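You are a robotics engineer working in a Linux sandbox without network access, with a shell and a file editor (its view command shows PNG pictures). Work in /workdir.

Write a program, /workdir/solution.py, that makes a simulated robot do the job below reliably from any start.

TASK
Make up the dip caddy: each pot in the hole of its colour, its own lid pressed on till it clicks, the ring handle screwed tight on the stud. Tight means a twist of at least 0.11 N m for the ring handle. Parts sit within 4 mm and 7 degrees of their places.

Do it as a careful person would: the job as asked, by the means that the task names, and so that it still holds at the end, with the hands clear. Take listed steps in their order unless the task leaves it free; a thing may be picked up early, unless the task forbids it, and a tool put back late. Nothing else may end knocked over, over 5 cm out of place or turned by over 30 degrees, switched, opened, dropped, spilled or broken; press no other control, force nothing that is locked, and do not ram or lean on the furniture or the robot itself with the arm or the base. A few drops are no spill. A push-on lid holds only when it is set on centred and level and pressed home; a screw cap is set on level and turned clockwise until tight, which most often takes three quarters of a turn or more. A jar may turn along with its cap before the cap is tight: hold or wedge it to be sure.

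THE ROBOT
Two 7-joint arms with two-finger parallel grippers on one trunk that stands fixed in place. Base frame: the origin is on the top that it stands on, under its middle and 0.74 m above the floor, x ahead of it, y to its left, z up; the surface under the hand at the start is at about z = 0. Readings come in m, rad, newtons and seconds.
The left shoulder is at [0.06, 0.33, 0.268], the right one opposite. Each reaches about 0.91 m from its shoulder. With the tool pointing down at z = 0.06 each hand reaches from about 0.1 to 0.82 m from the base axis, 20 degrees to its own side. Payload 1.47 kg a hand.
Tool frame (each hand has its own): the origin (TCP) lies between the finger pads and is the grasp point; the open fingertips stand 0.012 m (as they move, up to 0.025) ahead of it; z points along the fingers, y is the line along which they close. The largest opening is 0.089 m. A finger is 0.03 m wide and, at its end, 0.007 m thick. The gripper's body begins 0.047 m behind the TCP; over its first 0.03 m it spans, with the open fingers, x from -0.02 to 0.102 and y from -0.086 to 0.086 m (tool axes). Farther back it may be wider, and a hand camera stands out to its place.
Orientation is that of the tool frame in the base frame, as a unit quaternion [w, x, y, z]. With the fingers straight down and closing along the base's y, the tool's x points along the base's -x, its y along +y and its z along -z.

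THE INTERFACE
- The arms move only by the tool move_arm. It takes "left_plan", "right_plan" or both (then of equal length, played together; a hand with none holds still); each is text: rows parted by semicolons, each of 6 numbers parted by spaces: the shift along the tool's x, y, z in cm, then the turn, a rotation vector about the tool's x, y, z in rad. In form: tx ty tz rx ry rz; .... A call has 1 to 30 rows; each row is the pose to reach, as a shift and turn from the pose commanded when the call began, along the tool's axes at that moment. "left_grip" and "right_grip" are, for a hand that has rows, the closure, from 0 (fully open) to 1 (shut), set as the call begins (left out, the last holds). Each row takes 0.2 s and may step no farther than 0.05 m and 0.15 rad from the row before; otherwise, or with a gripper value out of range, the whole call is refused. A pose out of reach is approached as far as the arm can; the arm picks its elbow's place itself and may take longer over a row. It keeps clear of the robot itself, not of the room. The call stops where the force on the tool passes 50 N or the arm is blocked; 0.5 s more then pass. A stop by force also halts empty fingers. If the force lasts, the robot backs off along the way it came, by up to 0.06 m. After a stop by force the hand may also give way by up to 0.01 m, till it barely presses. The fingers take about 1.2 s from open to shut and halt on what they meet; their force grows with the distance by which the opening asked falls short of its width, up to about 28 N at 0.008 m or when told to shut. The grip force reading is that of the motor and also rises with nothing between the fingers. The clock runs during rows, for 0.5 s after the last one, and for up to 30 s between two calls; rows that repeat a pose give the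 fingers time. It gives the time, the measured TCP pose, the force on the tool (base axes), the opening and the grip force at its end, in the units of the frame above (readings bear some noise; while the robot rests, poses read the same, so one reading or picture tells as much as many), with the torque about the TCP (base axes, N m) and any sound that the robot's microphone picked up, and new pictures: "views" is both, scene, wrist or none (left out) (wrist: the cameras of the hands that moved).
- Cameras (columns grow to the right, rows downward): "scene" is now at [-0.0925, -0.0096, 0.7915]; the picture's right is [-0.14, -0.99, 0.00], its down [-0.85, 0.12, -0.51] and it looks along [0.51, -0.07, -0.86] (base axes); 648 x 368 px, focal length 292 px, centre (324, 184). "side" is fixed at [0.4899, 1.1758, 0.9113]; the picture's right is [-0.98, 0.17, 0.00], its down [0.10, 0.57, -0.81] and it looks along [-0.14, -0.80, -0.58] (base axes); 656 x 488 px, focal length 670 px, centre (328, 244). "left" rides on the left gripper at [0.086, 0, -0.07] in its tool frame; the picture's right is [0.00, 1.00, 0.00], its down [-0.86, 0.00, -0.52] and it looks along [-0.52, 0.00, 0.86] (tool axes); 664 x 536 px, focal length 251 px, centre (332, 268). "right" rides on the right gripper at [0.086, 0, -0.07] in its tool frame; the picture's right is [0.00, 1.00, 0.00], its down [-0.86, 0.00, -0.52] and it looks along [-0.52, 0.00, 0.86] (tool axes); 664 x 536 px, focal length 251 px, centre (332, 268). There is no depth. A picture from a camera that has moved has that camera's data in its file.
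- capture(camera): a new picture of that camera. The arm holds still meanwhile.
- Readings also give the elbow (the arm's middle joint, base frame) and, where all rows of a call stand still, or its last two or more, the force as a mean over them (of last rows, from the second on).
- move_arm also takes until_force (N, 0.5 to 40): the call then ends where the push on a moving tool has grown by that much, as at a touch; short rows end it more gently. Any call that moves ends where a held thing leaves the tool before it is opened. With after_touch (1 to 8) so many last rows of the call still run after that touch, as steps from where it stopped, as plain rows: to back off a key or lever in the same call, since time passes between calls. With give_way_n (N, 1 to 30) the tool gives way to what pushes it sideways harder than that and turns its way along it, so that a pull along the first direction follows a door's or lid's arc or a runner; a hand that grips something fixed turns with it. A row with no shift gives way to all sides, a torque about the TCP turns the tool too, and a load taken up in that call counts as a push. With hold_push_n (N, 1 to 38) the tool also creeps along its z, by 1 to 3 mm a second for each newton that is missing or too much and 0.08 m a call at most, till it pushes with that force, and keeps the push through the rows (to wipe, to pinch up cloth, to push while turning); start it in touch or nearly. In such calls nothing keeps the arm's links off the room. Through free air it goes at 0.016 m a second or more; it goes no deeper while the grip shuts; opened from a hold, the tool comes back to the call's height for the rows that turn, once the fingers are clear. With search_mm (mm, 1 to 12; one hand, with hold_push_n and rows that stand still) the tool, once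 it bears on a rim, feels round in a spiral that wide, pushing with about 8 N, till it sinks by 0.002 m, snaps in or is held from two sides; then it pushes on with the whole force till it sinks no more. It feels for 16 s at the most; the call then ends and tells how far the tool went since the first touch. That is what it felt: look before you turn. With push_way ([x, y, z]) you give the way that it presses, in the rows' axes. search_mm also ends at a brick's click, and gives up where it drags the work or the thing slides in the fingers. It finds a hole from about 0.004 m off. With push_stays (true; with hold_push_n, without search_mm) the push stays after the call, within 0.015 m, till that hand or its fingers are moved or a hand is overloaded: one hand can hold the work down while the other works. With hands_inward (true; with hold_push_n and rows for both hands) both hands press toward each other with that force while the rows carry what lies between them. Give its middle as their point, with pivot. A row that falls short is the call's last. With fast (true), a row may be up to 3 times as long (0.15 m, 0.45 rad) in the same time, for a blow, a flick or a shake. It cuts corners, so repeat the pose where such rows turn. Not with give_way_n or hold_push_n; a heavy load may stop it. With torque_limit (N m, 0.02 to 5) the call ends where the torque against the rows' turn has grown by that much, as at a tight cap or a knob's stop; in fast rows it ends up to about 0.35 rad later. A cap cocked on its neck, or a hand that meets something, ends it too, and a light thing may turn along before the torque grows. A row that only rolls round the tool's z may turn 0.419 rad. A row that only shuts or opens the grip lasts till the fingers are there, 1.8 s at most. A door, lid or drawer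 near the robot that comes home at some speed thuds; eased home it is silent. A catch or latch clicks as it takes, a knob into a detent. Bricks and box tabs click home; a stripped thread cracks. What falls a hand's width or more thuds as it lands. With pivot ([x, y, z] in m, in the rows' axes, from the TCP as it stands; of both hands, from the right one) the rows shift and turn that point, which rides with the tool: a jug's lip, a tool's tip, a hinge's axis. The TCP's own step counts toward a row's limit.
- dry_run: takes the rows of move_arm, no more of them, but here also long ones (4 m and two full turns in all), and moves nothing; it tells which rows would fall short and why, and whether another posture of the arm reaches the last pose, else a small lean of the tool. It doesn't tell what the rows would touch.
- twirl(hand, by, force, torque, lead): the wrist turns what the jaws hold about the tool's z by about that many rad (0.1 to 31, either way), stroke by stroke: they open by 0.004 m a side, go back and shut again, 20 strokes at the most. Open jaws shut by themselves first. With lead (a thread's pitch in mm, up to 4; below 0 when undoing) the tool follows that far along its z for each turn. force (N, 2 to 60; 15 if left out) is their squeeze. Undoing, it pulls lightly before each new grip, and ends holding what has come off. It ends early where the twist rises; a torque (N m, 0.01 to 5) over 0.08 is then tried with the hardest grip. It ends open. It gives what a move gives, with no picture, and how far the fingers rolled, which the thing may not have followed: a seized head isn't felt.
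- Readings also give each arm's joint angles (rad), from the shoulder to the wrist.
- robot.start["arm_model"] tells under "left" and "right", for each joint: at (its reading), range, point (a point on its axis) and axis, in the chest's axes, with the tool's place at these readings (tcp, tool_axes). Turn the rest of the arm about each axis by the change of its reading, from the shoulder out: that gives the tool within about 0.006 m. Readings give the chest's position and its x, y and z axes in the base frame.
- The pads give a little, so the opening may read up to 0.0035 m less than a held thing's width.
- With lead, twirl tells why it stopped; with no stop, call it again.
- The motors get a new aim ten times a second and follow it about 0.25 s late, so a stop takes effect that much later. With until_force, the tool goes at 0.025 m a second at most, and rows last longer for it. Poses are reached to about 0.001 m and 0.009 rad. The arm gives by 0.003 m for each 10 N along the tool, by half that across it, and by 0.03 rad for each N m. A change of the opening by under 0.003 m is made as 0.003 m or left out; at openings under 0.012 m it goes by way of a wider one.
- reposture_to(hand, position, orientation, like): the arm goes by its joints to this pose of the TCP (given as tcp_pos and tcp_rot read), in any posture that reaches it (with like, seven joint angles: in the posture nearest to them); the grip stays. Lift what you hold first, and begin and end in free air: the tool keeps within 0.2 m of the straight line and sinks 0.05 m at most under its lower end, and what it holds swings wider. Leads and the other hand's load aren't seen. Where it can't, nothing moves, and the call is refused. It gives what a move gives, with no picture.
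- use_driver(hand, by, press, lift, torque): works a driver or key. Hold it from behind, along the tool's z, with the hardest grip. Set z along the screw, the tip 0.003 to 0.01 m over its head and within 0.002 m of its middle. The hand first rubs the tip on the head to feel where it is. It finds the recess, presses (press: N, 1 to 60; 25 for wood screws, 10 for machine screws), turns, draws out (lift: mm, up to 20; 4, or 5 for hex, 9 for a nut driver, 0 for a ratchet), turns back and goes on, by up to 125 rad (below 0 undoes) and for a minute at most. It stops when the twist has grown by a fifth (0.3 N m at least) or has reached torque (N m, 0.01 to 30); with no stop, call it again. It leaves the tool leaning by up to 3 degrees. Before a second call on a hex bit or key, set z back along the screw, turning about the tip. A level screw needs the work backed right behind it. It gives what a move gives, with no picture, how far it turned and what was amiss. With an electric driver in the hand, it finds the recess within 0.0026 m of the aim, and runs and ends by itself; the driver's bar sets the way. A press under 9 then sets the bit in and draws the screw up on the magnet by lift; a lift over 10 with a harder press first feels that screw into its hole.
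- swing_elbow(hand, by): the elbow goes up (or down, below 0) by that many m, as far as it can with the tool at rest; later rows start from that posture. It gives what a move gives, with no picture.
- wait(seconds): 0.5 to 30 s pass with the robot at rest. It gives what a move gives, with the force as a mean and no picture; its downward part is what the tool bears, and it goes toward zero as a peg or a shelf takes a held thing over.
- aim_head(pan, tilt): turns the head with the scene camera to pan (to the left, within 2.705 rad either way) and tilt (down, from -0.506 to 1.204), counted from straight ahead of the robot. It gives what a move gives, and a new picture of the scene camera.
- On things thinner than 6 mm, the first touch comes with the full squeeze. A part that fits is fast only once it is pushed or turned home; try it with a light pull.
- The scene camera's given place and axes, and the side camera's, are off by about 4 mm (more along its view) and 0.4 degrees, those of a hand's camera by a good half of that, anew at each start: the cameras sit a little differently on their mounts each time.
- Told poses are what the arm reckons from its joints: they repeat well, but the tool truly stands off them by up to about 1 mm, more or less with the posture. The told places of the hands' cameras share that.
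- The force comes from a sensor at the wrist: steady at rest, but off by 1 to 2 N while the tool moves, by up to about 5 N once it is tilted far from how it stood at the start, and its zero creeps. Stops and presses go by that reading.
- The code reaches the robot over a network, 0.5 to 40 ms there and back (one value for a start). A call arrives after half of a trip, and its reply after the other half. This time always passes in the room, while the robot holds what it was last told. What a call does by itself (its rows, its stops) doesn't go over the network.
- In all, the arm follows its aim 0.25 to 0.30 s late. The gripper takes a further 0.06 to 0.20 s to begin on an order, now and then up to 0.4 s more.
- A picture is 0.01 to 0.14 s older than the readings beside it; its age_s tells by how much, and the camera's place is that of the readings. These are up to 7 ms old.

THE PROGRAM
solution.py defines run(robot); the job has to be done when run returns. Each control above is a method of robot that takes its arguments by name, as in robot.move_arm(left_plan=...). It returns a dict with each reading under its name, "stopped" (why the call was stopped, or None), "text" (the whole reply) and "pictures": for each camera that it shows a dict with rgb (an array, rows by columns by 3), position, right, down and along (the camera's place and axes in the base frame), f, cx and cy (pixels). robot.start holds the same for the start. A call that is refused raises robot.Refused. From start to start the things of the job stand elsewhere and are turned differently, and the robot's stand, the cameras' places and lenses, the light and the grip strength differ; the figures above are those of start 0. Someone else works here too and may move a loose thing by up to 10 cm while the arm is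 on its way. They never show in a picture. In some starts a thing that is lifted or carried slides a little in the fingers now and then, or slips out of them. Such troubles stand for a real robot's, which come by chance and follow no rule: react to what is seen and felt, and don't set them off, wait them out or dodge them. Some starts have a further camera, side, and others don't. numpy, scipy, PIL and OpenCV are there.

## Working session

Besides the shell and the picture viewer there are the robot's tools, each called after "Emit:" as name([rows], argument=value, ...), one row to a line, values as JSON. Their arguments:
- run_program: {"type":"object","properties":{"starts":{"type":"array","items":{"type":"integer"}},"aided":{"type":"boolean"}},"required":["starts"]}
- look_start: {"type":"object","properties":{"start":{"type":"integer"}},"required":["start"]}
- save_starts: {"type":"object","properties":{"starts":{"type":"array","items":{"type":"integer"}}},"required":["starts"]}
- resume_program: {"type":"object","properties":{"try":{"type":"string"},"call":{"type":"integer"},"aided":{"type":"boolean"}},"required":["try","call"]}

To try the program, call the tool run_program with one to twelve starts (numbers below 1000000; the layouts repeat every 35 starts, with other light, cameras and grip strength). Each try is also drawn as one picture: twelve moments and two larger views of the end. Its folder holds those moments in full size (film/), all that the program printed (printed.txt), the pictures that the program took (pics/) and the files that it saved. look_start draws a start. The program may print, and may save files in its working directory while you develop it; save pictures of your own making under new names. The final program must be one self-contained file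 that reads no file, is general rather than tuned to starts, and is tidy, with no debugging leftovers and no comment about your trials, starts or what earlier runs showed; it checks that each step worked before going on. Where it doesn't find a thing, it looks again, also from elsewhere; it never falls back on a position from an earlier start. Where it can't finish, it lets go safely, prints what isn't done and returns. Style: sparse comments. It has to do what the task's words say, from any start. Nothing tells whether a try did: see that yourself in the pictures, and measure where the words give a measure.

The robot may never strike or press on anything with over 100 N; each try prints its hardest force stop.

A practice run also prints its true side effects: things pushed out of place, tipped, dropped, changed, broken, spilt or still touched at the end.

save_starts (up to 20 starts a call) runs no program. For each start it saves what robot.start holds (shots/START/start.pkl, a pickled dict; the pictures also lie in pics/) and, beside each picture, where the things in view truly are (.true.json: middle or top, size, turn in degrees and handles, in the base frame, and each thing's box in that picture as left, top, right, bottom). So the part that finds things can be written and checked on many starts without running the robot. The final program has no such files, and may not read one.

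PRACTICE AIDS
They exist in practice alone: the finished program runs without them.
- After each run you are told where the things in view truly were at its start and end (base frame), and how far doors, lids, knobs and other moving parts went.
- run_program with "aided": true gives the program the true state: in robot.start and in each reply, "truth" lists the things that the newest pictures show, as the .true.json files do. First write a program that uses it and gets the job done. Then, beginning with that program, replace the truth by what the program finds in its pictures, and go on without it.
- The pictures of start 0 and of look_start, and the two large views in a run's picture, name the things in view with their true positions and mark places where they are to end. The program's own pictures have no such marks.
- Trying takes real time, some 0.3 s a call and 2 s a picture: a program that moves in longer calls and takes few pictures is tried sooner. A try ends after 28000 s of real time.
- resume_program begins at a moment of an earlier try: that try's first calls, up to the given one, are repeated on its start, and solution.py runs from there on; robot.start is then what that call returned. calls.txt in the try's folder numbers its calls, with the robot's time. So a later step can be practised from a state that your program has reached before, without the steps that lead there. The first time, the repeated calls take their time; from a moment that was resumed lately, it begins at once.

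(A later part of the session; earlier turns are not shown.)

View /workdir/dev/m.jpg

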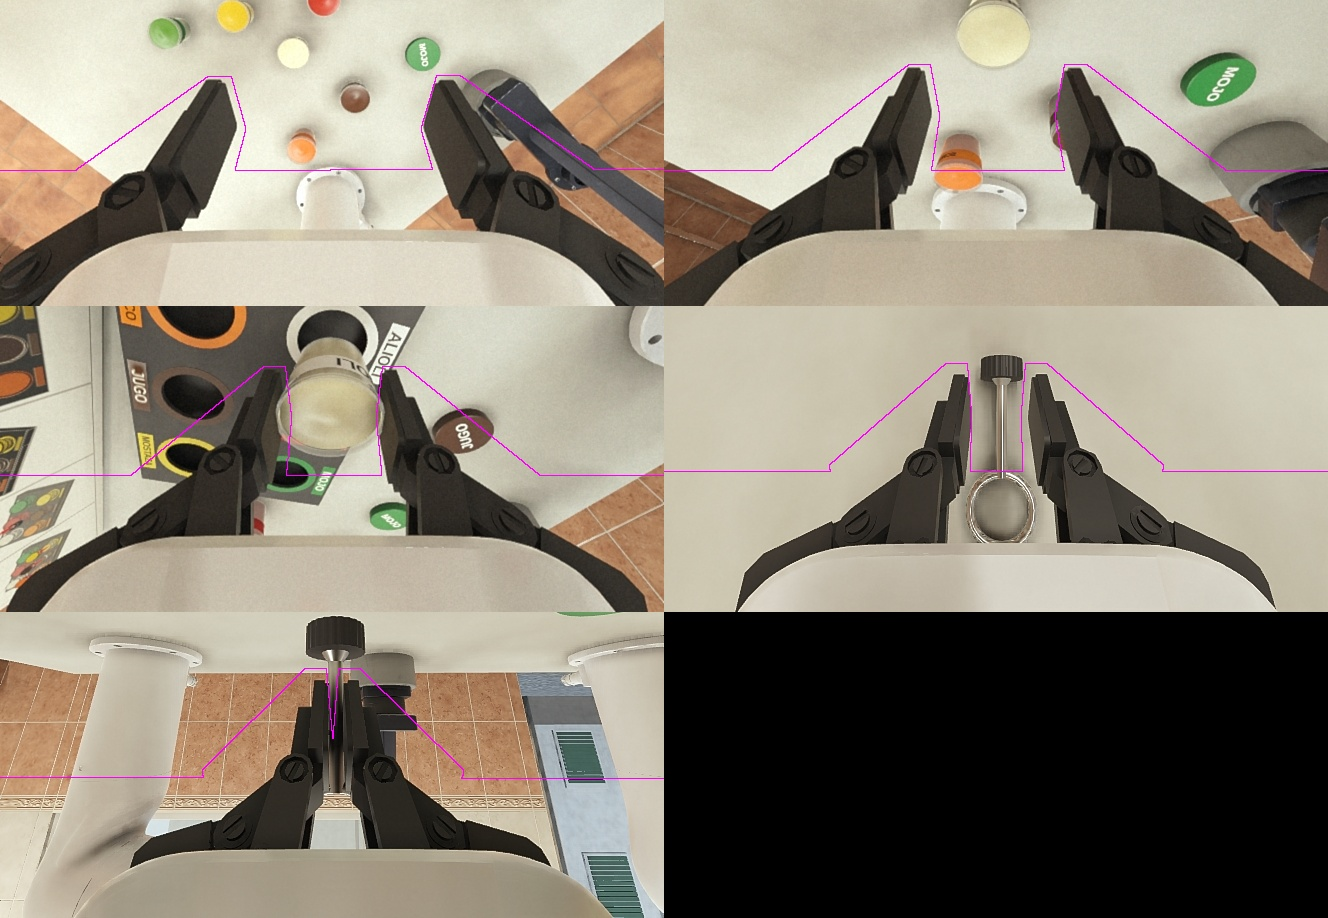

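```bash
cd /workdir && ls -la dev dev/src && cat dev/build.py && cat dev/src/a_scene.py && cat dev/src/b_vision.py
```

```text
dev:
total 2440
drwxr-xr-x 3 agent agent   4096 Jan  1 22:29 .
drwxr-xr-x 7 agent agent   4096 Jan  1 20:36 ..
-rw-r--r-- 1 agent agent   2108 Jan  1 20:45 base0.py
-rw-r--r-- 1 agent agent    457 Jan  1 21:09 build.py
-rw-r--r-- 1 agent agent    556 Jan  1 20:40 cam.py
-rw-r--r-- 1 agent agent   1473 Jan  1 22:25 data.py
-rw-r--r-- 1 agent agent   3108 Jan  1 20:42 geo.py
-rw-r--r-- 1 agent agent    184 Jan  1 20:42 h0.npy
-rw-r--r-- 1 agent agent   1661 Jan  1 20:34 lay.py
-rw-r--r-- 1 agent agent 146954 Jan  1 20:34 layouts.png
-rw-r--r-- 1 agent agent    295 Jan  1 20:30 ld.py
-rw-r--r-- 1 agent agent 319364 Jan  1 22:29 m.jpg
-rw-r--r-- 1 agent agent  49363 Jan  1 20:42 m2.jpg
-rw-r--r-- 1 agent agent    739 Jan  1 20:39 mont.py
-rw-r--r-- 1 agent agent 639466 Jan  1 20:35 scenes0.jpg
-rw-r--r-- 1 agent agent 646304 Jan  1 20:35 scenes1.jpg
-rw-r--r-- 1 agent agent 619807 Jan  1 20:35 scenes2.jpg
-rw-r--r-- 1 agent agent    445 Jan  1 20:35 sheet.py
drwxr-xr-x 2 agent agent   4096 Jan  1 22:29 src
-rwxr-xr-x 1 agent agent    315 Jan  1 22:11 sum.sh
-rw-r--r-- 1 agent agent    824 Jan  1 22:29 vis.py

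dev/src:
total 76
drwxr-xr-x 2 agent agent  4096 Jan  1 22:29 .
drwxr-xr-x 3 agent agent  4096 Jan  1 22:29 ..
-rw-r--r-- 1 agent agent  6538 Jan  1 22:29 a_scene.py
-rw-r--r-- 1 agent agent 10384 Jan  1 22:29 b_vision.py
-rw-r--r-- 1 agent agent 15026 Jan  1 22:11 c_motion.py
-rw-r--r-- 1 agent agent 21403 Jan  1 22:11 d_job.py
-rw-r--r-- 1 agent agent  3194 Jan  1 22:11 x_truth.py
-rw-r--r-- 1 agent agent  1986 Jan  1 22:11 y_debug.py
import sys
mode=sys.argv[1]
parts={'aided':['a_scene','c_motion','d_job','x_truth','y_debug'],'log':['a_scene','b_vision','c_motion','d_job','y_debug','z_log'],'final':['a_scene','b_vision','c_motion','d_job']}[mode]
src=''.join(open(f'/workdir/dev/src/{p}.py').read() for p in parts)
if len(sys.argv)>2: src+=open(sys.argv[2]).read()
open('/workdir/solution.py','w').write(src); compile(src,'solution.py','exec'); print(mode,len(src.splitlines()),'lines')
"""Make up the dip caddy: pots into their holes, lids pressed on, the ring handle screwed tight."""
import copy
import itertools
from dataclasses import dataclass

import cv2
import numpy as np
from scipy import ndimage
from scipy.optimize import least_squares, linear_sum_assignment
from scipy.spatial.transform import Rotation

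COLOURS = ("white", "red", "green", "orange", "brown", "yellow")

# Sizes of the parts, m.
POT_R, POT_H, DIP_R, DIP_H = 0.0245, 0.040, 0.0225, 0.037
LID_R, LID_H = 0.028, 0.010
CADDY_HALF, CADDY_TOP, HOLE_FLOOR = np.array([0.092, 0.128]), 0.0243, 0.006
HOLES = np.array([(x, y) for x in (0.044, -0.044) for y in (0.08, 0.0, -0.08)])
HOLE_R, COLLAR_R = 0.0234, 0.0306
LID_RESTING, LID_HOME = 0.041, 0.039
STUD_R, STUD_TOP, KNOB_RESTING = 0.0045, 0.037, 0.029
KNOB_R, KNOB_H, SHAFT_R = 0.016, 0.019, 0.004
RING_R, RING_AT, HANDLE_H, HANDLE_DROOP = 0.022, 0.101, 0.126, np.radians(7)
LEAFLET_HALF, LEAFLET_H, LEAFLET_LEAN = np.array([0.097, 0.21]), 0.265, np.radians(63)

SHOULDERS = {"left": np.array([0.06, 0.33, 0.268]), "right": np.array([0.06, -0.33, 0.268])}
UP = np.array([0.0, 0.0, 1.0])


class Trouble(Exception):
    """A step did not work."""


class Blocked(Trouble):
    """An arm did not get where it was sent."""


class Moved(Trouble):
    """A thing is not where it was seen."""


def unit(angle):
    return np.stack([np.cos(angle), np.sin(angle), np.zeros_like(angle)], -1)


def wrap(angle):
    return (angle + np.pi) % (2 * np.pi) - np.pi


def turned(xy, angle):
    c, s = np.cos(angle), np.sin(angle)
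    return np.asarray(xy) @ np.array([[c, s], [-s, c]])


def to_world(pose, xy, z):
    """Points given in the frame of a thing at pose (x, y, yaw)."""
    flat = turned(xy, pose[2]) + pose[:2]
    return np.concatenate([flat, np.broadcast_to(z, flat.shape[:-1])[..., None]], -1)


def to_local(pose, points):
    return turned(np.asarray(points)[..., :2] - pose[:2], -pose[2])


def cylinder_gap(points, centre, radius, top):
    aside = np.hypot(points[..., 0] - centre[0], points[..., 1] - centre[1]) - radius
    return np.maximum(aside, points[..., 2] - top)


def box_gap(points, pose, half, top):
    aside = np.abs(to_local(pose, points)) - half
    flat = np.linalg.norm(np.maximum(aside, 0), axis=-1) + np.minimum(aside.max(-1), 0)
    return np.maximum(flat, points[..., 2] - top)


def rod_gap(points, start, end, radius):
    way = np.subtract(end, start)
    share = np.clip((points - start) @ way / (way @ way), 0, 1)
    return np.linalg.norm(points - start - share[..., None] * way, axis=-1) - radius


@dataclass(eq=False)
class Part:
    """A pot, a lid or the handle. Its foot is the middle of its underside."""
    kind: str
    colour: str = "ring"
    foot: np.ndarray = None
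    last_seen: np.ndarray = None
    yaw: float = 0.0
    lying: bool = False
    placed: bool = False
    done: bool = False

    def __str__(self):
        return f"the {self.colour} {self.kind}"

    @property
    def radius(self):
        return {"pot": POT_R, "lid": LID_R, "handle": KNOB_R}[self.kind]

    @property
    def height(self):
        return {"pot": POT_H, "lid": LID_H, "handle": HANDLE_H}[self.kind]

    @property
    def axis(self):
        if not self.lying:
            return UP
        return unit(self.yaw) * np.cos(HANDLE_DROOP) - UP * np.sin(HANDLE_DROOP)

    def spheres(self):
        """The part as rows of x, y, z, radius."""
        if self.kind == "handle":
            along = np.array([0.01, 0.04, 0.06, RING_AT])
            return np.c_[self.foot + along[:, None] * self.axis, [0.017, 0.005, 0.005, 0.025]]
        rim = self.foot + self.radius * unit(np.linspace(0, 2 * np.pi, 12, endpoint=False))
        return np.c_[rim, np.zeros(len(rim))]

    def gap(self, points):
        if self.lying:
            return rod_gap(points, self.foot + 0.01 * self.axis, self.foot + RING_AT * self.axis, 0.025)
        radius = max(self.radius, 0.025 if self.kind == "handle" else 0)
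        return cylinder_gap(points, self.foot, radius, self.foot[2] + self.height)


class Scene:
    """Where the things are, as far as they have been seen."""

    def __init__(self):
        self.pots = {colour: Part("pot", colour) for colour in COLOURS}
        self.lids = {colour: Part("lid", colour) for colour in COLOURS}
        self.handle = Part("handle", lying=True)
        self.parts = [*self.pots.values(), *self.lids.values(), self.handle]
        self.caddy = None
        self.holes = {}
        self.leaflet = None

    def set_caddy(self, pose):
        for part in self.parts:
            if part.placed and part.foot is not None:
                part.foot = to_world(pose, to_local(self.caddy, part.foot), part.foot[2])
        self.caddy = pose

    def hole(self, colour):
        return to_world(self.caddy, self.holes[colour], HOLE_FLOOR)

    def furniture_gap(self, points):
        """Distance to the leaflet and to the wall behind it, less a margin."""
        if self.leaflet is None:
            return np.maximum(0.36 - points[..., 0], points[..., 2] - LEAFLET_H)
        ahead = to_local(self.leaflet, points)[..., 0] + LEAFLET_HALF[0]
        face = points[..., 2] * np.cos(LEAFLET_LEAN) - ahead * np.sin(LEAFLET_LEAN)
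        leaflet = np.maximum(box_gap(points, self.leaflet, LEAFLET_HALF, LEAFLET_H), face) - 0.008
        return np.minimum(leaflet, self.leaflet[0] + LEAFLET_HALF[0] + 0.01 - points[..., 0])

    @staticmethod
    def robot_gap(points):
        """Distance to the arms' columns and the head's mast."""
        gaps = [cylinder_gap(points, (0.005, 0), 0.052, 0.08),
                box_gap(points, np.array([-0.015, 0, 0]), (0.09, 0.025), 0.11),
                rod_gap(points, (0, 0, 0.1), (-0.12, 0, 0.75), 0.022)]
        for shoulder in SHOULDERS.values():
            gaps += [cylinder_gap(points, shoulder, 0.063, 0.012), cylinder_gap(points, shoulder, 0.047, 0.32),
                     box_gap(points, np.array([shoulder[0] - 0.06, shoulder[1], 0]), (0.035, 0.028), 0.06)]
        return np.min(gaps, 0)

    def gap(self, points, skip=()):
        """Distance from each point to the nearest thing other than the table."""
        gaps = [self.furniture_gap(points), self.robot_gap(points)]
        if self.caddy is not None:
            gaps += [box_gap(points, self.caddy, CADDY_HALF, CADDY_TOP),
                     cylinder_gap(points, self.caddy, STUD_R, STUD_TOP)]
        gaps += [part.gap(points) for part in self.parts if part.foot is not None and part not in skip]
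        return np.min(gaps, 0)


# Colours as multiples of the table's.
TINTS = {
    "pot": dict(white=(1.19, 1.20, 1.08), red=(1.02, 0.37, 0.30), green=(0.53, 0.79, 0.35),
                orange=(1.12, 0.64, 0.30), brown=(0.52, 0.35, 0.27), yellow=(1.15, 1.02, 0.32)),
    "lid": dict(white=(1.17, 1.20, 1.25), red=(1.01, 0.38, 0.37), green=(0.41, 0.75, 0.48),
                orange=(1.14, 0.75, 0.30), brown=(0.52, 0.40, 0.33), yellow=(1.15, 1.10, 0.38))}
TABLE_MIDDLE, TABLE_HALF = np.array([0.26, 0.0]), np.array([0.44, 0.95])


def tint_cost(colour, tint):
    """How far a colour is from a tint under some shade and some glare."""
    shade, glare = np.meshgrid(np.geomspace(0.4, 2, 25), np.linspace(0, 0.9, 16) ** 2)
    shown = (shade[..., None] * np.power(tint, 2.2) + glare[..., None]) ** (1 / 2.2)
    return np.min((((shown - colour) / 0.04) ** 2).sum(-1) + (np.log(shade) / 0.35) ** 2 + glare / 0.2)


def level_grid(centre, half, step, z):
    x, y = (middle + np.arange(-reach, reach, step) for middle, reach in zip(centre[:2], np.broadcast_to(half, 2)))
    return np.stack(np.broadcast_arrays(x[:, None], y, z), -1)


def peaks(score, least, apart):
    """Indices of a map's local maxima, the best first."""
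    score = np.nan_to_num(score)
    found = np.argwhere((score == ndimage.maximum_filter(score, apart)) & (score > least))
    return [tuple(index) for index in found[np.argsort(-score[tuple(found.T)])]]


def edge_field(image):
    """For each pixel, a complex number: twice the angle of its gradient, of size about 1 on a clear edge."""
    smooth = cv2.GaussianBlur(image, (5, 5), 0.8)
    slope = np.nan_to_num(cv2.Sobel(smooth, -1, 1, 0) + 1j * cv2.Sobel(smooth, -1, 0, 1)) / 8
    energy = (np.abs(slope) ** 2).sum(-1)
    around = np.maximum(energy, 1.5 * cv2.GaussianBlur(energy, (0, 0), 1.5))
    return (slope ** 2).sum(-1) / (around + 0.018 ** 2)


# An outline has rows of a point, its tangent and a sign: +1 or -1 where the picture gets paler or
# darker going outward, 0 for any edge.

def circle(centre, radius, sign=0, count=48, plane=np.eye(3)[:2]):
    angle = np.linspace(0, 2 * np.pi, count, endpoint=False)
    outward, tangent = unit(angle)[:, :2] @ plane, unit(angle + np.pi / 2)[:, :2] @ plane
    return np.c_[centre + radius * outward, tangent, np.full(count, sign)]


def line(start, end, count):
    return np.c_[np.linspace(start, end, count), np.tile(end - start, (count, 1)), np.zeros(count)]


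def posed(outline, pose):
    """An outline turned by pose[2] and shifted by pose[:2]."""
    return np.c_[to_world(pose, outline[:, :2], outline[:, 2]), turned(outline[:, 3:5], pose[2]), outline[:, 5:]]


def drum_outline(foot, axis, radius, height, eye):
    """The edges of a solid cylinder that show from eye."""
    sight = eye - foot - axis * ((eye - foot) @ axis)
    plane = np.array([sight, np.cross(axis, sight)]) / np.linalg.norm(sight)
    facing = circle(0, 1, plane=plane)[:, :3] @ plane[0] * np.linalg.norm(sight) > 1.3 * radius
    ends = [circle(foot + along * axis, radius, plane=plane)[facing | (side * ((eye - foot) @ axis - along) > 0)]
            for along, side in ((0, -1), (height, 1))]
    return np.vstack(ends)


def disc_outline(kind, foot, eye):
    if kind == "lid":
        return drum_outline(foot, UP, LID_R, LID_H, eye)
    return np.vstack([circle(foot + DIP_H * UP, DIP_R, 1), circle(foot + POT_H * UP, POT_R, -1)])


def caddy_outline():
    corners = np.c_[CADDY_HALF * [(1, 1), (-1, 1), (-1, -1), (1, -1)], np.full(4, CADDY_TOP)]
    sides = [line(start, end, 34)[2:-2] for start, end in zip(corners, np.roll(corners, -1, 0))]
    return np.vstack(sides + [circle(np.r_[hole, CADDY_TOP], radius, count=24)
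                              for hole in HOLES for radius in (HOLE_R, COLLAR_R)])


class Picture:
    """A picture whose colours are multiples of the table's; they are NaN where the view is blocked."""

    def __init__(self, data, mount=np.zeros(6)):
        rgb = data["rgb"].astype(np.float32)
        some = rgb[:400:3, ::3].reshape(-1, 3) + 1
        hue, table = some / some.mean(1, keepdims=True), np.array([1.04, 1.02, 0.94])
        for tolerance in (0.08, 0.04):
            pale = (np.abs(hue - table / table.mean()).max(1) < tolerance) & (some.mean(1) > 110)
            table = np.median(some[pale], axis=0) if pale.sum() > 100 else 170 * table / table.mean()
        self.rgb = rgb / table.astype(np.float32)
        self.field = edge_field(self.rgb)
        self.focal, self.centre = data["f"], np.array([data["cx"], data["cy"]]) - 0.5
        self.told_eye = np.array(data["position"], float)
        self.told_axes = Rotation.from_matrix(np.c_[data["right"], data["down"], data["along"]]).as_matrix()
        self.remount(mount)

    def remount(self, mount):
        """Corrects the camera's place by a shift and a turn in its own axes."""
        self.eye = self.told_eye + self.told_axes @ mount[:3]
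        self.axes = self.told_axes @ Rotation.from_rotvec(mount[3:]).as_matrix()
        return self

    def without(self, solids):
        """A copy in which convex solids, each given by its corners, block the view."""
        other = copy.copy(self)
        blocked = np.zeros(self.rgb.shape[:2], np.uint8)
        for corners in solids:
            hull = cv2.convexHull(self.project(corners).clip(-3000, 3000).astype(np.int32))
            cv2.fillConvexPoly(blocked, hull, 1)
        other.rgb = np.where(cv2.dilate(blocked, np.ones((5, 5)))[..., None], np.float32(np.nan), self.rgb)
        return other

    def project(self, points):
        seen = (points - self.eye) @ self.axes
        return self.centre + self.focal * seen[..., :2] / np.maximum(seen[..., 2:], 1e-4)

    def pixel_size(self, point):
        return np.linalg.norm(point - self.eye) / self.focal

    def pixels(self, uv):
        uv = np.atleast_3d(uv.clip(-9, 9999).astype(np.float32).T).T if uv.ndim < 3 else uv.clip(-9, 9999).astype(np.float32)
        return cv2.remap(self.rgb, uv[..., 0], uv[..., 1], cv2.INTER_LINEAR, borderValue=(np.nan,) * 3)

    def colours(self, points):
        return self.pixels(self.project(points)).reshape(points.shape)

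    def trace(self, outline):
        """Where an outline lies in the picture, and its normals there."""
        uv = self.project(outline[..., :3])
        way = self.project(outline[..., :3] + 1e-4 * outline[..., 3:6]) - uv
        return uv, np.stack([-way[..., 1], way[..., 0]], -1) / (np.linalg.norm(way, axis=-1, keepdims=True) + 1e-12)

    def agreement(self, outline):
        """How well the picture's edges run along each point of an outline; NaN where that is not seen."""
        uv, normal = self.trace(outline)
        index = np.round(uv).clip(0, np.array(self.field.shape[::-1]) - 1)
        u, v = np.moveaxis(index.astype(int), -1, 0)
        along = (self.field[v, u] * (normal[..., 0] - 1j * normal[..., 1]) ** 2).real
        return np.where((np.abs(index - uv).max(-1) < 1) & np.isfinite(self.rgb[v, u, 0]), along, np.nan)

    def edges(self, outline, reach):
        """The nearest strong edge within reach pixels of each point of an outline, with its normal and weight."""
        uv, normal = self.trace(outline)
        steps = np.arange(-reach - 1, reach + 1.1, 0.5)
        profile = self.pixels(uv[:, None] + steps[:, None] * normal[:, None])
        slope = 2 * ndimage.gaussian_filter1d(profile, 1.3, axis=1, order=1, mode="nearest")
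        sign = outline[:, 6:]
        strength = np.where(sign == 0, np.linalg.norm(slope, axis=-1), 1.5 * sign * slope[..., 2])
        strength = np.nan_to_num(strength).clip(0) * np.isfinite(profile).all((1, 2))[:, None]
        before, here, after = strength[:, :-2], strength[:, 1:-1], strength[:, 2:]
        merit = np.sqrt(here) * np.exp(-(steps[1:-1] / reach) ** 2) * (here >= before) * (here > after)
        best = np.arange(len(uv)), merit.argmax(1)
        offset = steps[1:-1][best[1]] + 0.25 * (before - after)[best] / np.minimum(before - 2 * here + after, -1e-9)[best]
        weight = np.clip(here[best] / 0.03 - 0.25, 0, 1) * (merit[best] > 0)
        return uv + offset.clip(-reach - 1, reach + 1)[:, None] * normal, normal, weight

    def roundness(self, grid, radius):
        """How well edges follow a circle round each point of a level grid."""
        view = self.colours(grid)
        radius = radius / (grid[1, 0, 0] - grid[0, 0, 0])
        steps = np.arange(-int(radius) - 3, int(radius) + 4)
        offset = steps + 1j * steps[:, None]
        ring = np.exp(-(np.abs(offset) - radius) ** 2 / 1.2)
        kernel, field = ring * np.exp(2j * np.angle(offset)) / ring.sum(), edge_field(view)
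        score = cv2.filter2D(field.real.astype(float), -1, kernel.real) + cv2.filter2D(field.imag.astype(float), -1, kernel.imag)
        seen = cv2.filter2D(np.isfinite(view[..., 0]).astype(float), -1, ring / ring.sum())
        return np.where(np.isfinite(view[..., 0]), score / np.maximum(seen, 0.7), 0)

    def darkness(self, points):
        return np.clip((0.8 - self.colours(points).max(-1)) / 0.25, 0, 1)


def fit(model, guess, spread, reaches=(3, 2, 1.5)):
    """Draws the (picture, outline) pairs of model(params) onto the edges seen; gives params and the share that match."""
    params = np.array(guess, float)

    def misses(trial):
        return [((picture.project(outline[:, :3]) - uv) * normal).sum(1)
                for (picture, outline), (uv, normal, _) in zip(model(trial), edges)]

    for reach in reaches:
        edges = [picture.edges(outline, reach) for picture, outline in model(params)]
        weight = np.concatenate([found[2] for found in edges])
        params = least_squares(lambda trial: np.r_[weight * np.concatenate(misses(trial)), 0.3 * (trial - guess) / spread],
                               params, x_scale=spread, loss="cauchy", f_scale=reach / 4, max_nfev=8).x
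    agreement = np.concatenate([picture.agreement(outline) for picture, outline in model(params)])
    match = agreement.clip(0) * np.exp(-(np.concatenate(misses(params)) / 1.2) ** 2) * (weight > 0)
    return params, np.nansum(match) / max(np.isfinite(match).sum(), 0.3 * len(match))


def fit_shift(picture, outline, spread, reaches=(3, 2, 1.5)):
    """The shift that draws an outline onto the edges seen, and the share that match."""
    return fit(lambda shift: [(picture, outline + np.r_[shift, 0, 0, 0, 0])], np.zeros(3), np.array(spread), reaches)
```

```bash
cd /workdir && cat dev/src/c_motion.py
```

```text
# A state of a hand is (x, y, z, heading, pitch): the fingers close along a level line, the camera
# stands out towards the heading, and a positive pitch tips the fingers towards the heading.
PITCHES = np.radians([0, -12, 12, -24, 24, 36, 48])
HOVER = 0.06
WRIST = 0.247


def frame(state):
    """The tool's axes as columns, for one state or for rows of them."""
    heading, pitch = np.asarray(state)[..., 3], np.asarray(state)[..., 4, None]
    ahead = unit(heading)
    return np.stack([ahead * np.cos(pitch) + UP * np.sin(pitch), unit(heading - np.pi / 2),
                     ahead * np.sin(pitch) - UP * np.cos(pitch)], -1)


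def state_for(point, in_tool, heading, pitch):
    """The state that brings a point of the tool frame to a point of the base frame."""
    state = np.array([0, 0, 0, heading, pitch], float)
    state[:3] = point - frame(state) @ in_tool
    return state


def shifted(state, shift):
    return state + np.r_[shift, 0, 0]


def raised(state, height):
    return shifted(state, UP * height)


def tip_ahead(width):
    return np.interp(width, [0.01, 0.03, 0.05, 0.06, 0.075, 0.089], [0.025, 0.0245, 0.0225, 0.0207, 0.017, 0.012])


def pinch_state(point, width, heading, pitch):
    """Fingers shut to width on an upright thing, with their lowest edge as high as point."""
    slope = abs(np.sin(pitch))
    inset = min(0.015, 0.0015 / max(slope, 1e-6))
    on_tip = np.array([-np.sign(pitch) * (0.015 - inset), 0, tip_ahead(width)])
    return state_for(point + UP * inset * slope, on_tip, heading, pitch)


def hand_spheres(width):
    """The fingers, and the rest of the hand, as rows of x, y, z, radius in the tool frame."""
    tip, half = tip_ahead(width), width / 2
    fingers = [(x, side * (half + thick), tip - back, 0) for x in np.linspace(-0.015, 0.015, 5) for side in (-1, 1)
               for back, thick in ((0, 0), (0, 0.007), (0.014, 0.013), (0.038, 0.028))]
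    body = [(x, y * (half + 0.042), z, 0) for x in (-0.02, 0.02) for y in np.linspace(-1, 1, 7) for z in (-0.047, -0.077)]
    body += [(x, y, z, 0) for x in (0.05, 0.076, 0.102) for y in (-0.025, 0, 0.025) for z in (-0.047, -0.075, -0.1)]
    body += [(0, y, -0.11, 0.04) for y in (-0.025, 0.025)] + [(0, 0, z, 0.05) for z in (-0.16, -0.21, -0.26)]
    return np.array(fingers), np.array(body)


def between(start, end, step, turn=0.12):
    """States from just after start to end along a straight line."""
    count = max(np.linalg.norm(end[:3] - start[:3]) / step, np.linalg.norm(end[3:] - start[3:]) / turn, 1)
    return np.linspace(start, end, int(np.ceil(count)) + 1)[1:]


def thinned(start, path, step, turn):
    """As few states of a dense path as keep the steps within the limits and the corners in place."""
    path = np.vstack([start, path])
    kept, last = [], 0
    for i in range(1, len(path) - 1):
        way = path[i + 1] - path[last]
        share = (i - last) / (i + 1 - last)
        bend = np.linalg.norm(np.cross(path[i, :3] - path[last, :3], way[:3])) / (np.linalg.norm(way[:3]) + 1e-9)
        if np.linalg.norm(way[:3]) > step or np.linalg.norm(way[3:]) > turn or bend * share > 0.003:
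            kept.append(i)
            last = i
    return path[kept + [len(path) - 1]]


class Link:
    """The robot with its newest readings and the sounds heard."""

    def __init__(self, robot):
        self.robot = robot
        self.readings = dict(robot.start)
        self.sounds = []

    def call(self, control, **arguments):
        try:
            reply = getattr(self.robot, control)(**arguments)
        except self.robot.Refused as refusal:
            raise Trouble(f"{control} was refused: {refusal}") from refusal
        self.readings.update(reply)
        if reply.get("heard"):
            self.sounds.append(str(reply["heard"]))
        return reply


class Arm:
    def __init__(self, name, link, scene):
        self.name, self.link, self.scene = name, link, scene
        self.side = 1 if name == "left" else -1
        self.shoulder = SHOULDERS[name]
        self.load = None
        self.load_foot = None
        self.load_pitch = self.load_width = self.load_spin = 0.0
        self.load_spheres = np.zeros((0, 4))
        self.parked = False
        self.hopeless = set()
        self.heading = self.bearing(self.position) + self.side * self.read("joint angles")[6]

    def read(self, what):
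        return np.array(self.link.readings[f"{self.name}_{what}"], float)

    @property
    def position(self):
        return self.read("tcp_pos")

    @property
    def axes(self):
        return Rotation.from_quat(np.roll(self.read("tcp_rot"), -1)).as_matrix()

    @property
    def width(self):
        return float(self.read("width"))

    @property
    def state(self):
        axes = self.axes
        heading = self.heading + wrap(np.arctan2(axes[0, 1], -axes[1, 1]) - self.heading)
        return np.r_[self.position, heading, np.arctan2(axes[:, 2] @ unit(heading), -axes[2, 2])]

    def bearing(self, point):
        return np.arctan2(point[1] - self.shoulder[1], point[0] - self.shoulder[0])

    def to_polar(self, state):
        bearing = self.bearing(state)
        return np.array([np.hypot(*(state[:2] - self.shoulder[:2])), bearing, state[2], state[3] - bearing, state[4]])

    def from_polar(self, polar):
        reach, bearing, z, twist, pitch = np.asarray(polar).T
        return np.stack([self.shoulder[0] + reach * np.cos(bearing), self.shoulder[1] + reach * np.sin(bearing),
                         z, bearing + twist, pitch], -1)

    def headings(self, point, step=15, through=0.0):
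        """Headings that the wrist's range allows over a point."""
        bearing = self.bearing(point)
        twists = wrap(through - bearing) + np.radians(np.arange(-360, 361, step))
        return bearing + twists[np.abs(twists) <= np.radians(200)]

    def strain(self, state):
        """How awkward a state is for the arm; infinite where it is out of reach."""
        wrist = state[:3] - WRIST * frame(state)[:, 2]
        near, far = np.hypot(*(wrist - self.shoulder)[:2]), np.linalg.norm(wrist - self.shoulder)
        other = np.hypot(*(wrist - self.shoulder * (1, -1, 1))[:2])
        if near < 0.188 or far > 0.715 or other < 0.14:
            return np.inf
        twist = abs(state[3] - self.bearing(state))
        return (0.15 * twist + 1.2 * max(twist - 2.0, 0)
                + 8 * (max(0.24 - near, 0) + max(far - 0.58, 0) + max(0.24 - other, 0)))

    def clearance(self, path, width=None, skip=(), load=None):
        """The least distance between the arm and the room along a path."""
        path = np.atleast_2d(path)
        fingers, body = hand_spheres(self.width if width is None else width)
        spheres = np.vstack([body, fingers, self.load_spheres if load is None else load])
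        axes = frame(path)
        points = path[:, None, :3] + np.einsum("nij,kj->nki", axes, spheres[:, :3])
        wrist = path[:, :3] - WRIST * axes[:, :, 2]
        inward = self.shoulder + 0.15 * UP - wrist
        inward /= np.linalg.norm(inward, axis=1, keepdims=True)
        forearm = wrist[:, None] + inward[:, None] * np.array([0.076, 0.15, 0.23])[:, None]
        return min((self.scene.gap(points, skip) - spheres[:, 3]).min(),
                   (points[:, :len(body), 2] - body[:, 3]).min() - 0.005,
                   self.scene.furniture_gap(forearm).min() - 0.06, forearm[..., 2].min() - 0.07)

    def routes(self, start, goal, width=None, skip=(), load=None):
        """Paths that swing round the arm's column and keep clear of the room, the short ones first."""
        margin = min(0.01, *(self.clearance(end, width, skip, load) - 0.002 for end in (start, goal)))
        a, b = self.to_polar(start), self.to_polar(goal)
        paths = []
        for level, hub in itertools.product((0, 0.12, 0.17, 0.24, 0.31), (None, 0.3, 0.4, 0.22)):
            if 0 < level <= min(a[2], b[2]):
                continue
            high = [np.r_[end[:2], max(end[2], level), end[3:]] for end in (a, b)]
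            inner = [np.r_[hub, end[1:]] for end in high if hub]
            corners = [a, high[0], *inner, high[1], b]
            legs = [np.linspace(p, q, 2 + int(np.linalg.norm((q - p) * (1, 0.6, 1, 0.25, 0.25)) / 0.006))[1:]
                    for p, q in zip(corners, corners[1:]) if np.any(p != q)]
            paths.append(self.from_polar(np.vstack(legs or [b[None]])))
        for path in sorted(paths, key=len):
            if self.clearance(path[::-3], width, skip, load) >= margin:
                yield path

    def rows(self, path):
        axes, previous, rows = self.axes, np.zeros(3), []
        for state in path:
            turn = Rotation.from_matrix(axes.T @ frame(state)).as_rotvec()
            other = turn * (1 - 2 * np.pi / max(np.linalg.norm(turn), 1e-9))
            previous = min(turn, other, key=lambda option: np.linalg.norm(option - previous))
            rows.append(" ".join(f"{value:.4f}" for value in (*(100 * (state[:3] - self.position) @ axes), *previous)))
        return {f"{self.name}_plan": "; ".join(rows)}

    def rehearse(self, *paths):
        """What a dry run has against these paths, played one after the other; empty if nothing."""
        rows = thinned(self.state, np.vstack(paths), 0.15, 0.6)
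        if len(rows) > 30:
            rows = rows[np.linspace(0, len(rows) - 1, 30).round().astype(int)]
        try:
            text = self.link.robot.dry_run(**self.rows(rows))["text"]
        except self.link.robot.Refused as refusal:
            return str(refusal)
        return text if "fall short" in text else ""

    def plan(self, goal, then=(), start=None, after=(), **hand):
        """A path to goal from which the paths of then can be played, or None."""
        end = tuple(np.round(then[-1][-1] if then else goal, 3))
        if end in self.hopeless:
            return None
        for path in itertools.islice(self.routes(self.state if start is None else start, goal, **hand), 4):
            objection = self.rehearse(*after, path, *then)
            if not objection:
                return path
            if "no clear posture" in objection:
                self.hopeless.add(end)
                break
        return None

    def nearest(self, path):
        turn = np.abs(wrap(path[:, 3:] - self.state[3:])).sum(1)
        return np.argmin(np.linalg.norm(path[:, :3] - self.position, axis=1) + 0.05 * turn)

    def follow(self, path, **options):
        """Plays a path and tells why it stopped early, if it did."""
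        self.parked = False
        for first in range(0, len(path), 30):
            rows = path[first:first + 30]
            reply = self.link.call("move_arm", **self.rows(rows), **options)
            self.heading = rows[self.nearest(rows), 3]
            self.feel_load()
            if reply["stopped"]:
                return reply["stopped"]
        return None

    def feel_load(self):
        if self.load and self.width < self.load_width - 0.002:
            part = self.load
            part.last_seen = self.position
            self.forget_load()
            raise Moved(f"{part} slipped out of the fingers")

    def misses(self, state, shift=0.004, turn=0.05):
        error = self.state - state
        return np.linalg.norm(error[:3]) > shift or np.abs(error[3:]).max() > turn

    def travel(self, path, retrace=True):
        """Plays a path to its end, or else goes back the way it came."""
        step, start = 0.028 if self.load else 0.042, self.state
        stopped = self.follow(thinned(start, path, step, 0.125))
        if not stopped and self.misses(path[-1]) and not self.misses(path[-1], 0.015, 0.1):
            stopped = self.follow(path[-1:])
        if stopped or self.misses(path[-1]):
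            if retrace:
                back = np.vstack([start, path])[self.nearest(path)::-1]
                self.follow(thinned(self.state, np.vstack([between(self.state, back[0], 0.006, 0.03), back]), step, 0.125))
            raise Blocked(f"the {self.name} hand did not get there: {stopped or 'it fell short'}")

    def slide(self, goal):
        self.travel(between(self.state, goal, 0.006, 0.03), retrace=False)

    def go(self, goal, then=(), path=None):
        """Travels to goal if there is a way; tells whether it got there."""
        path = self.plan(goal, then) if path is None else path
        try:
            if path is not None:
                self.travel(path)
        except Blocked:
            return False
        return path is not None

    def lower(self, goal, force):
        """Goes over goal and down to it, gently at the end; tells whether it touched on the way."""
        over = np.r_[goal[:2], self.position[2], goal[3:]]
        slow = raised(goal, min(0.012, over[2] - goal[2]))
        path = np.vstack([between(self.state, over, 0.005), between(over, slow, 0.005), between(slow, goal, 0.0015)])
        stopped = self.follow(path, until_force=force)
        if stopped and "as much as was asked" not in stopped:
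            raise Trouble(f"the {self.name} hand was stopped: {stopped}")
        return bool(stopped)

    def nudge(self, shift):
        """A small step from the commanded pose, which keeps up a push."""
        row = " ".join(f"{value:.4f}" for value in 100 * shift @ self.axes) + " 0 0 0"
        return self.link.call("move_arm", **{f"{self.name}_plan": row})["stopped"]

    def twist(self, angle, step=0.15, rest=0, **options):
        """Rolls the tool clockwise about its own axis, from the commanded pose."""
        turns = list(np.linspace(0, angle, int(np.ceil(abs(angle) / step)) + 1)[1:]) + [angle] * rest
        start = self.state[3]
        plan = "; ".join(f"0 0 0 0 0 {turn:.4f}" for turn in turns)
        stopped = self.link.call("move_arm", **{f"{self.name}_plan": plan}, **options)["stopped"]
        self.heading = start - angle / 2
        return stopped

    def grip(self, width):
        closure = float(np.clip(1 - width / 0.089, 0, 1))
        self.link.call("move_arm", **{f"{self.name}_plan": "0 0 0 0 0 0", f"{self.name}_grip": closure})
        return self.width

    def take(self, part, pitch):
        """Notes that the fingers hold a part, which is upright when the tool has this pitch."""
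        spheres = part.spheres()
        self.load, self.load_pitch, self.load_width = part, pitch, self.width
        self.load_spin = self.state[3] - part.yaw
        self.load_foot = (part.foot - self.position) @ self.axes
        self.load_spheres = np.c_[(spheres[:, :3] - self.position) @ self.axes, spheres[:, 3]]
        part.foot = None

    def forget_load(self):
        self.load, self.load_spheres = None, np.zeros((0, 4))

    def park(self):
        """Swings the arm out to its own side, where it leaves the table to the other arm and the head."""
        if not self.parked:
            self.parked = any(self.go(self.from_polar([reach, self.side * 1.4, 0.27, 0, 0])) for reach in (0.52, 0.42, 0.32))
        if not self.parked:
            raise Trouble(f"the {self.name} arm finds no way out to its side")
```

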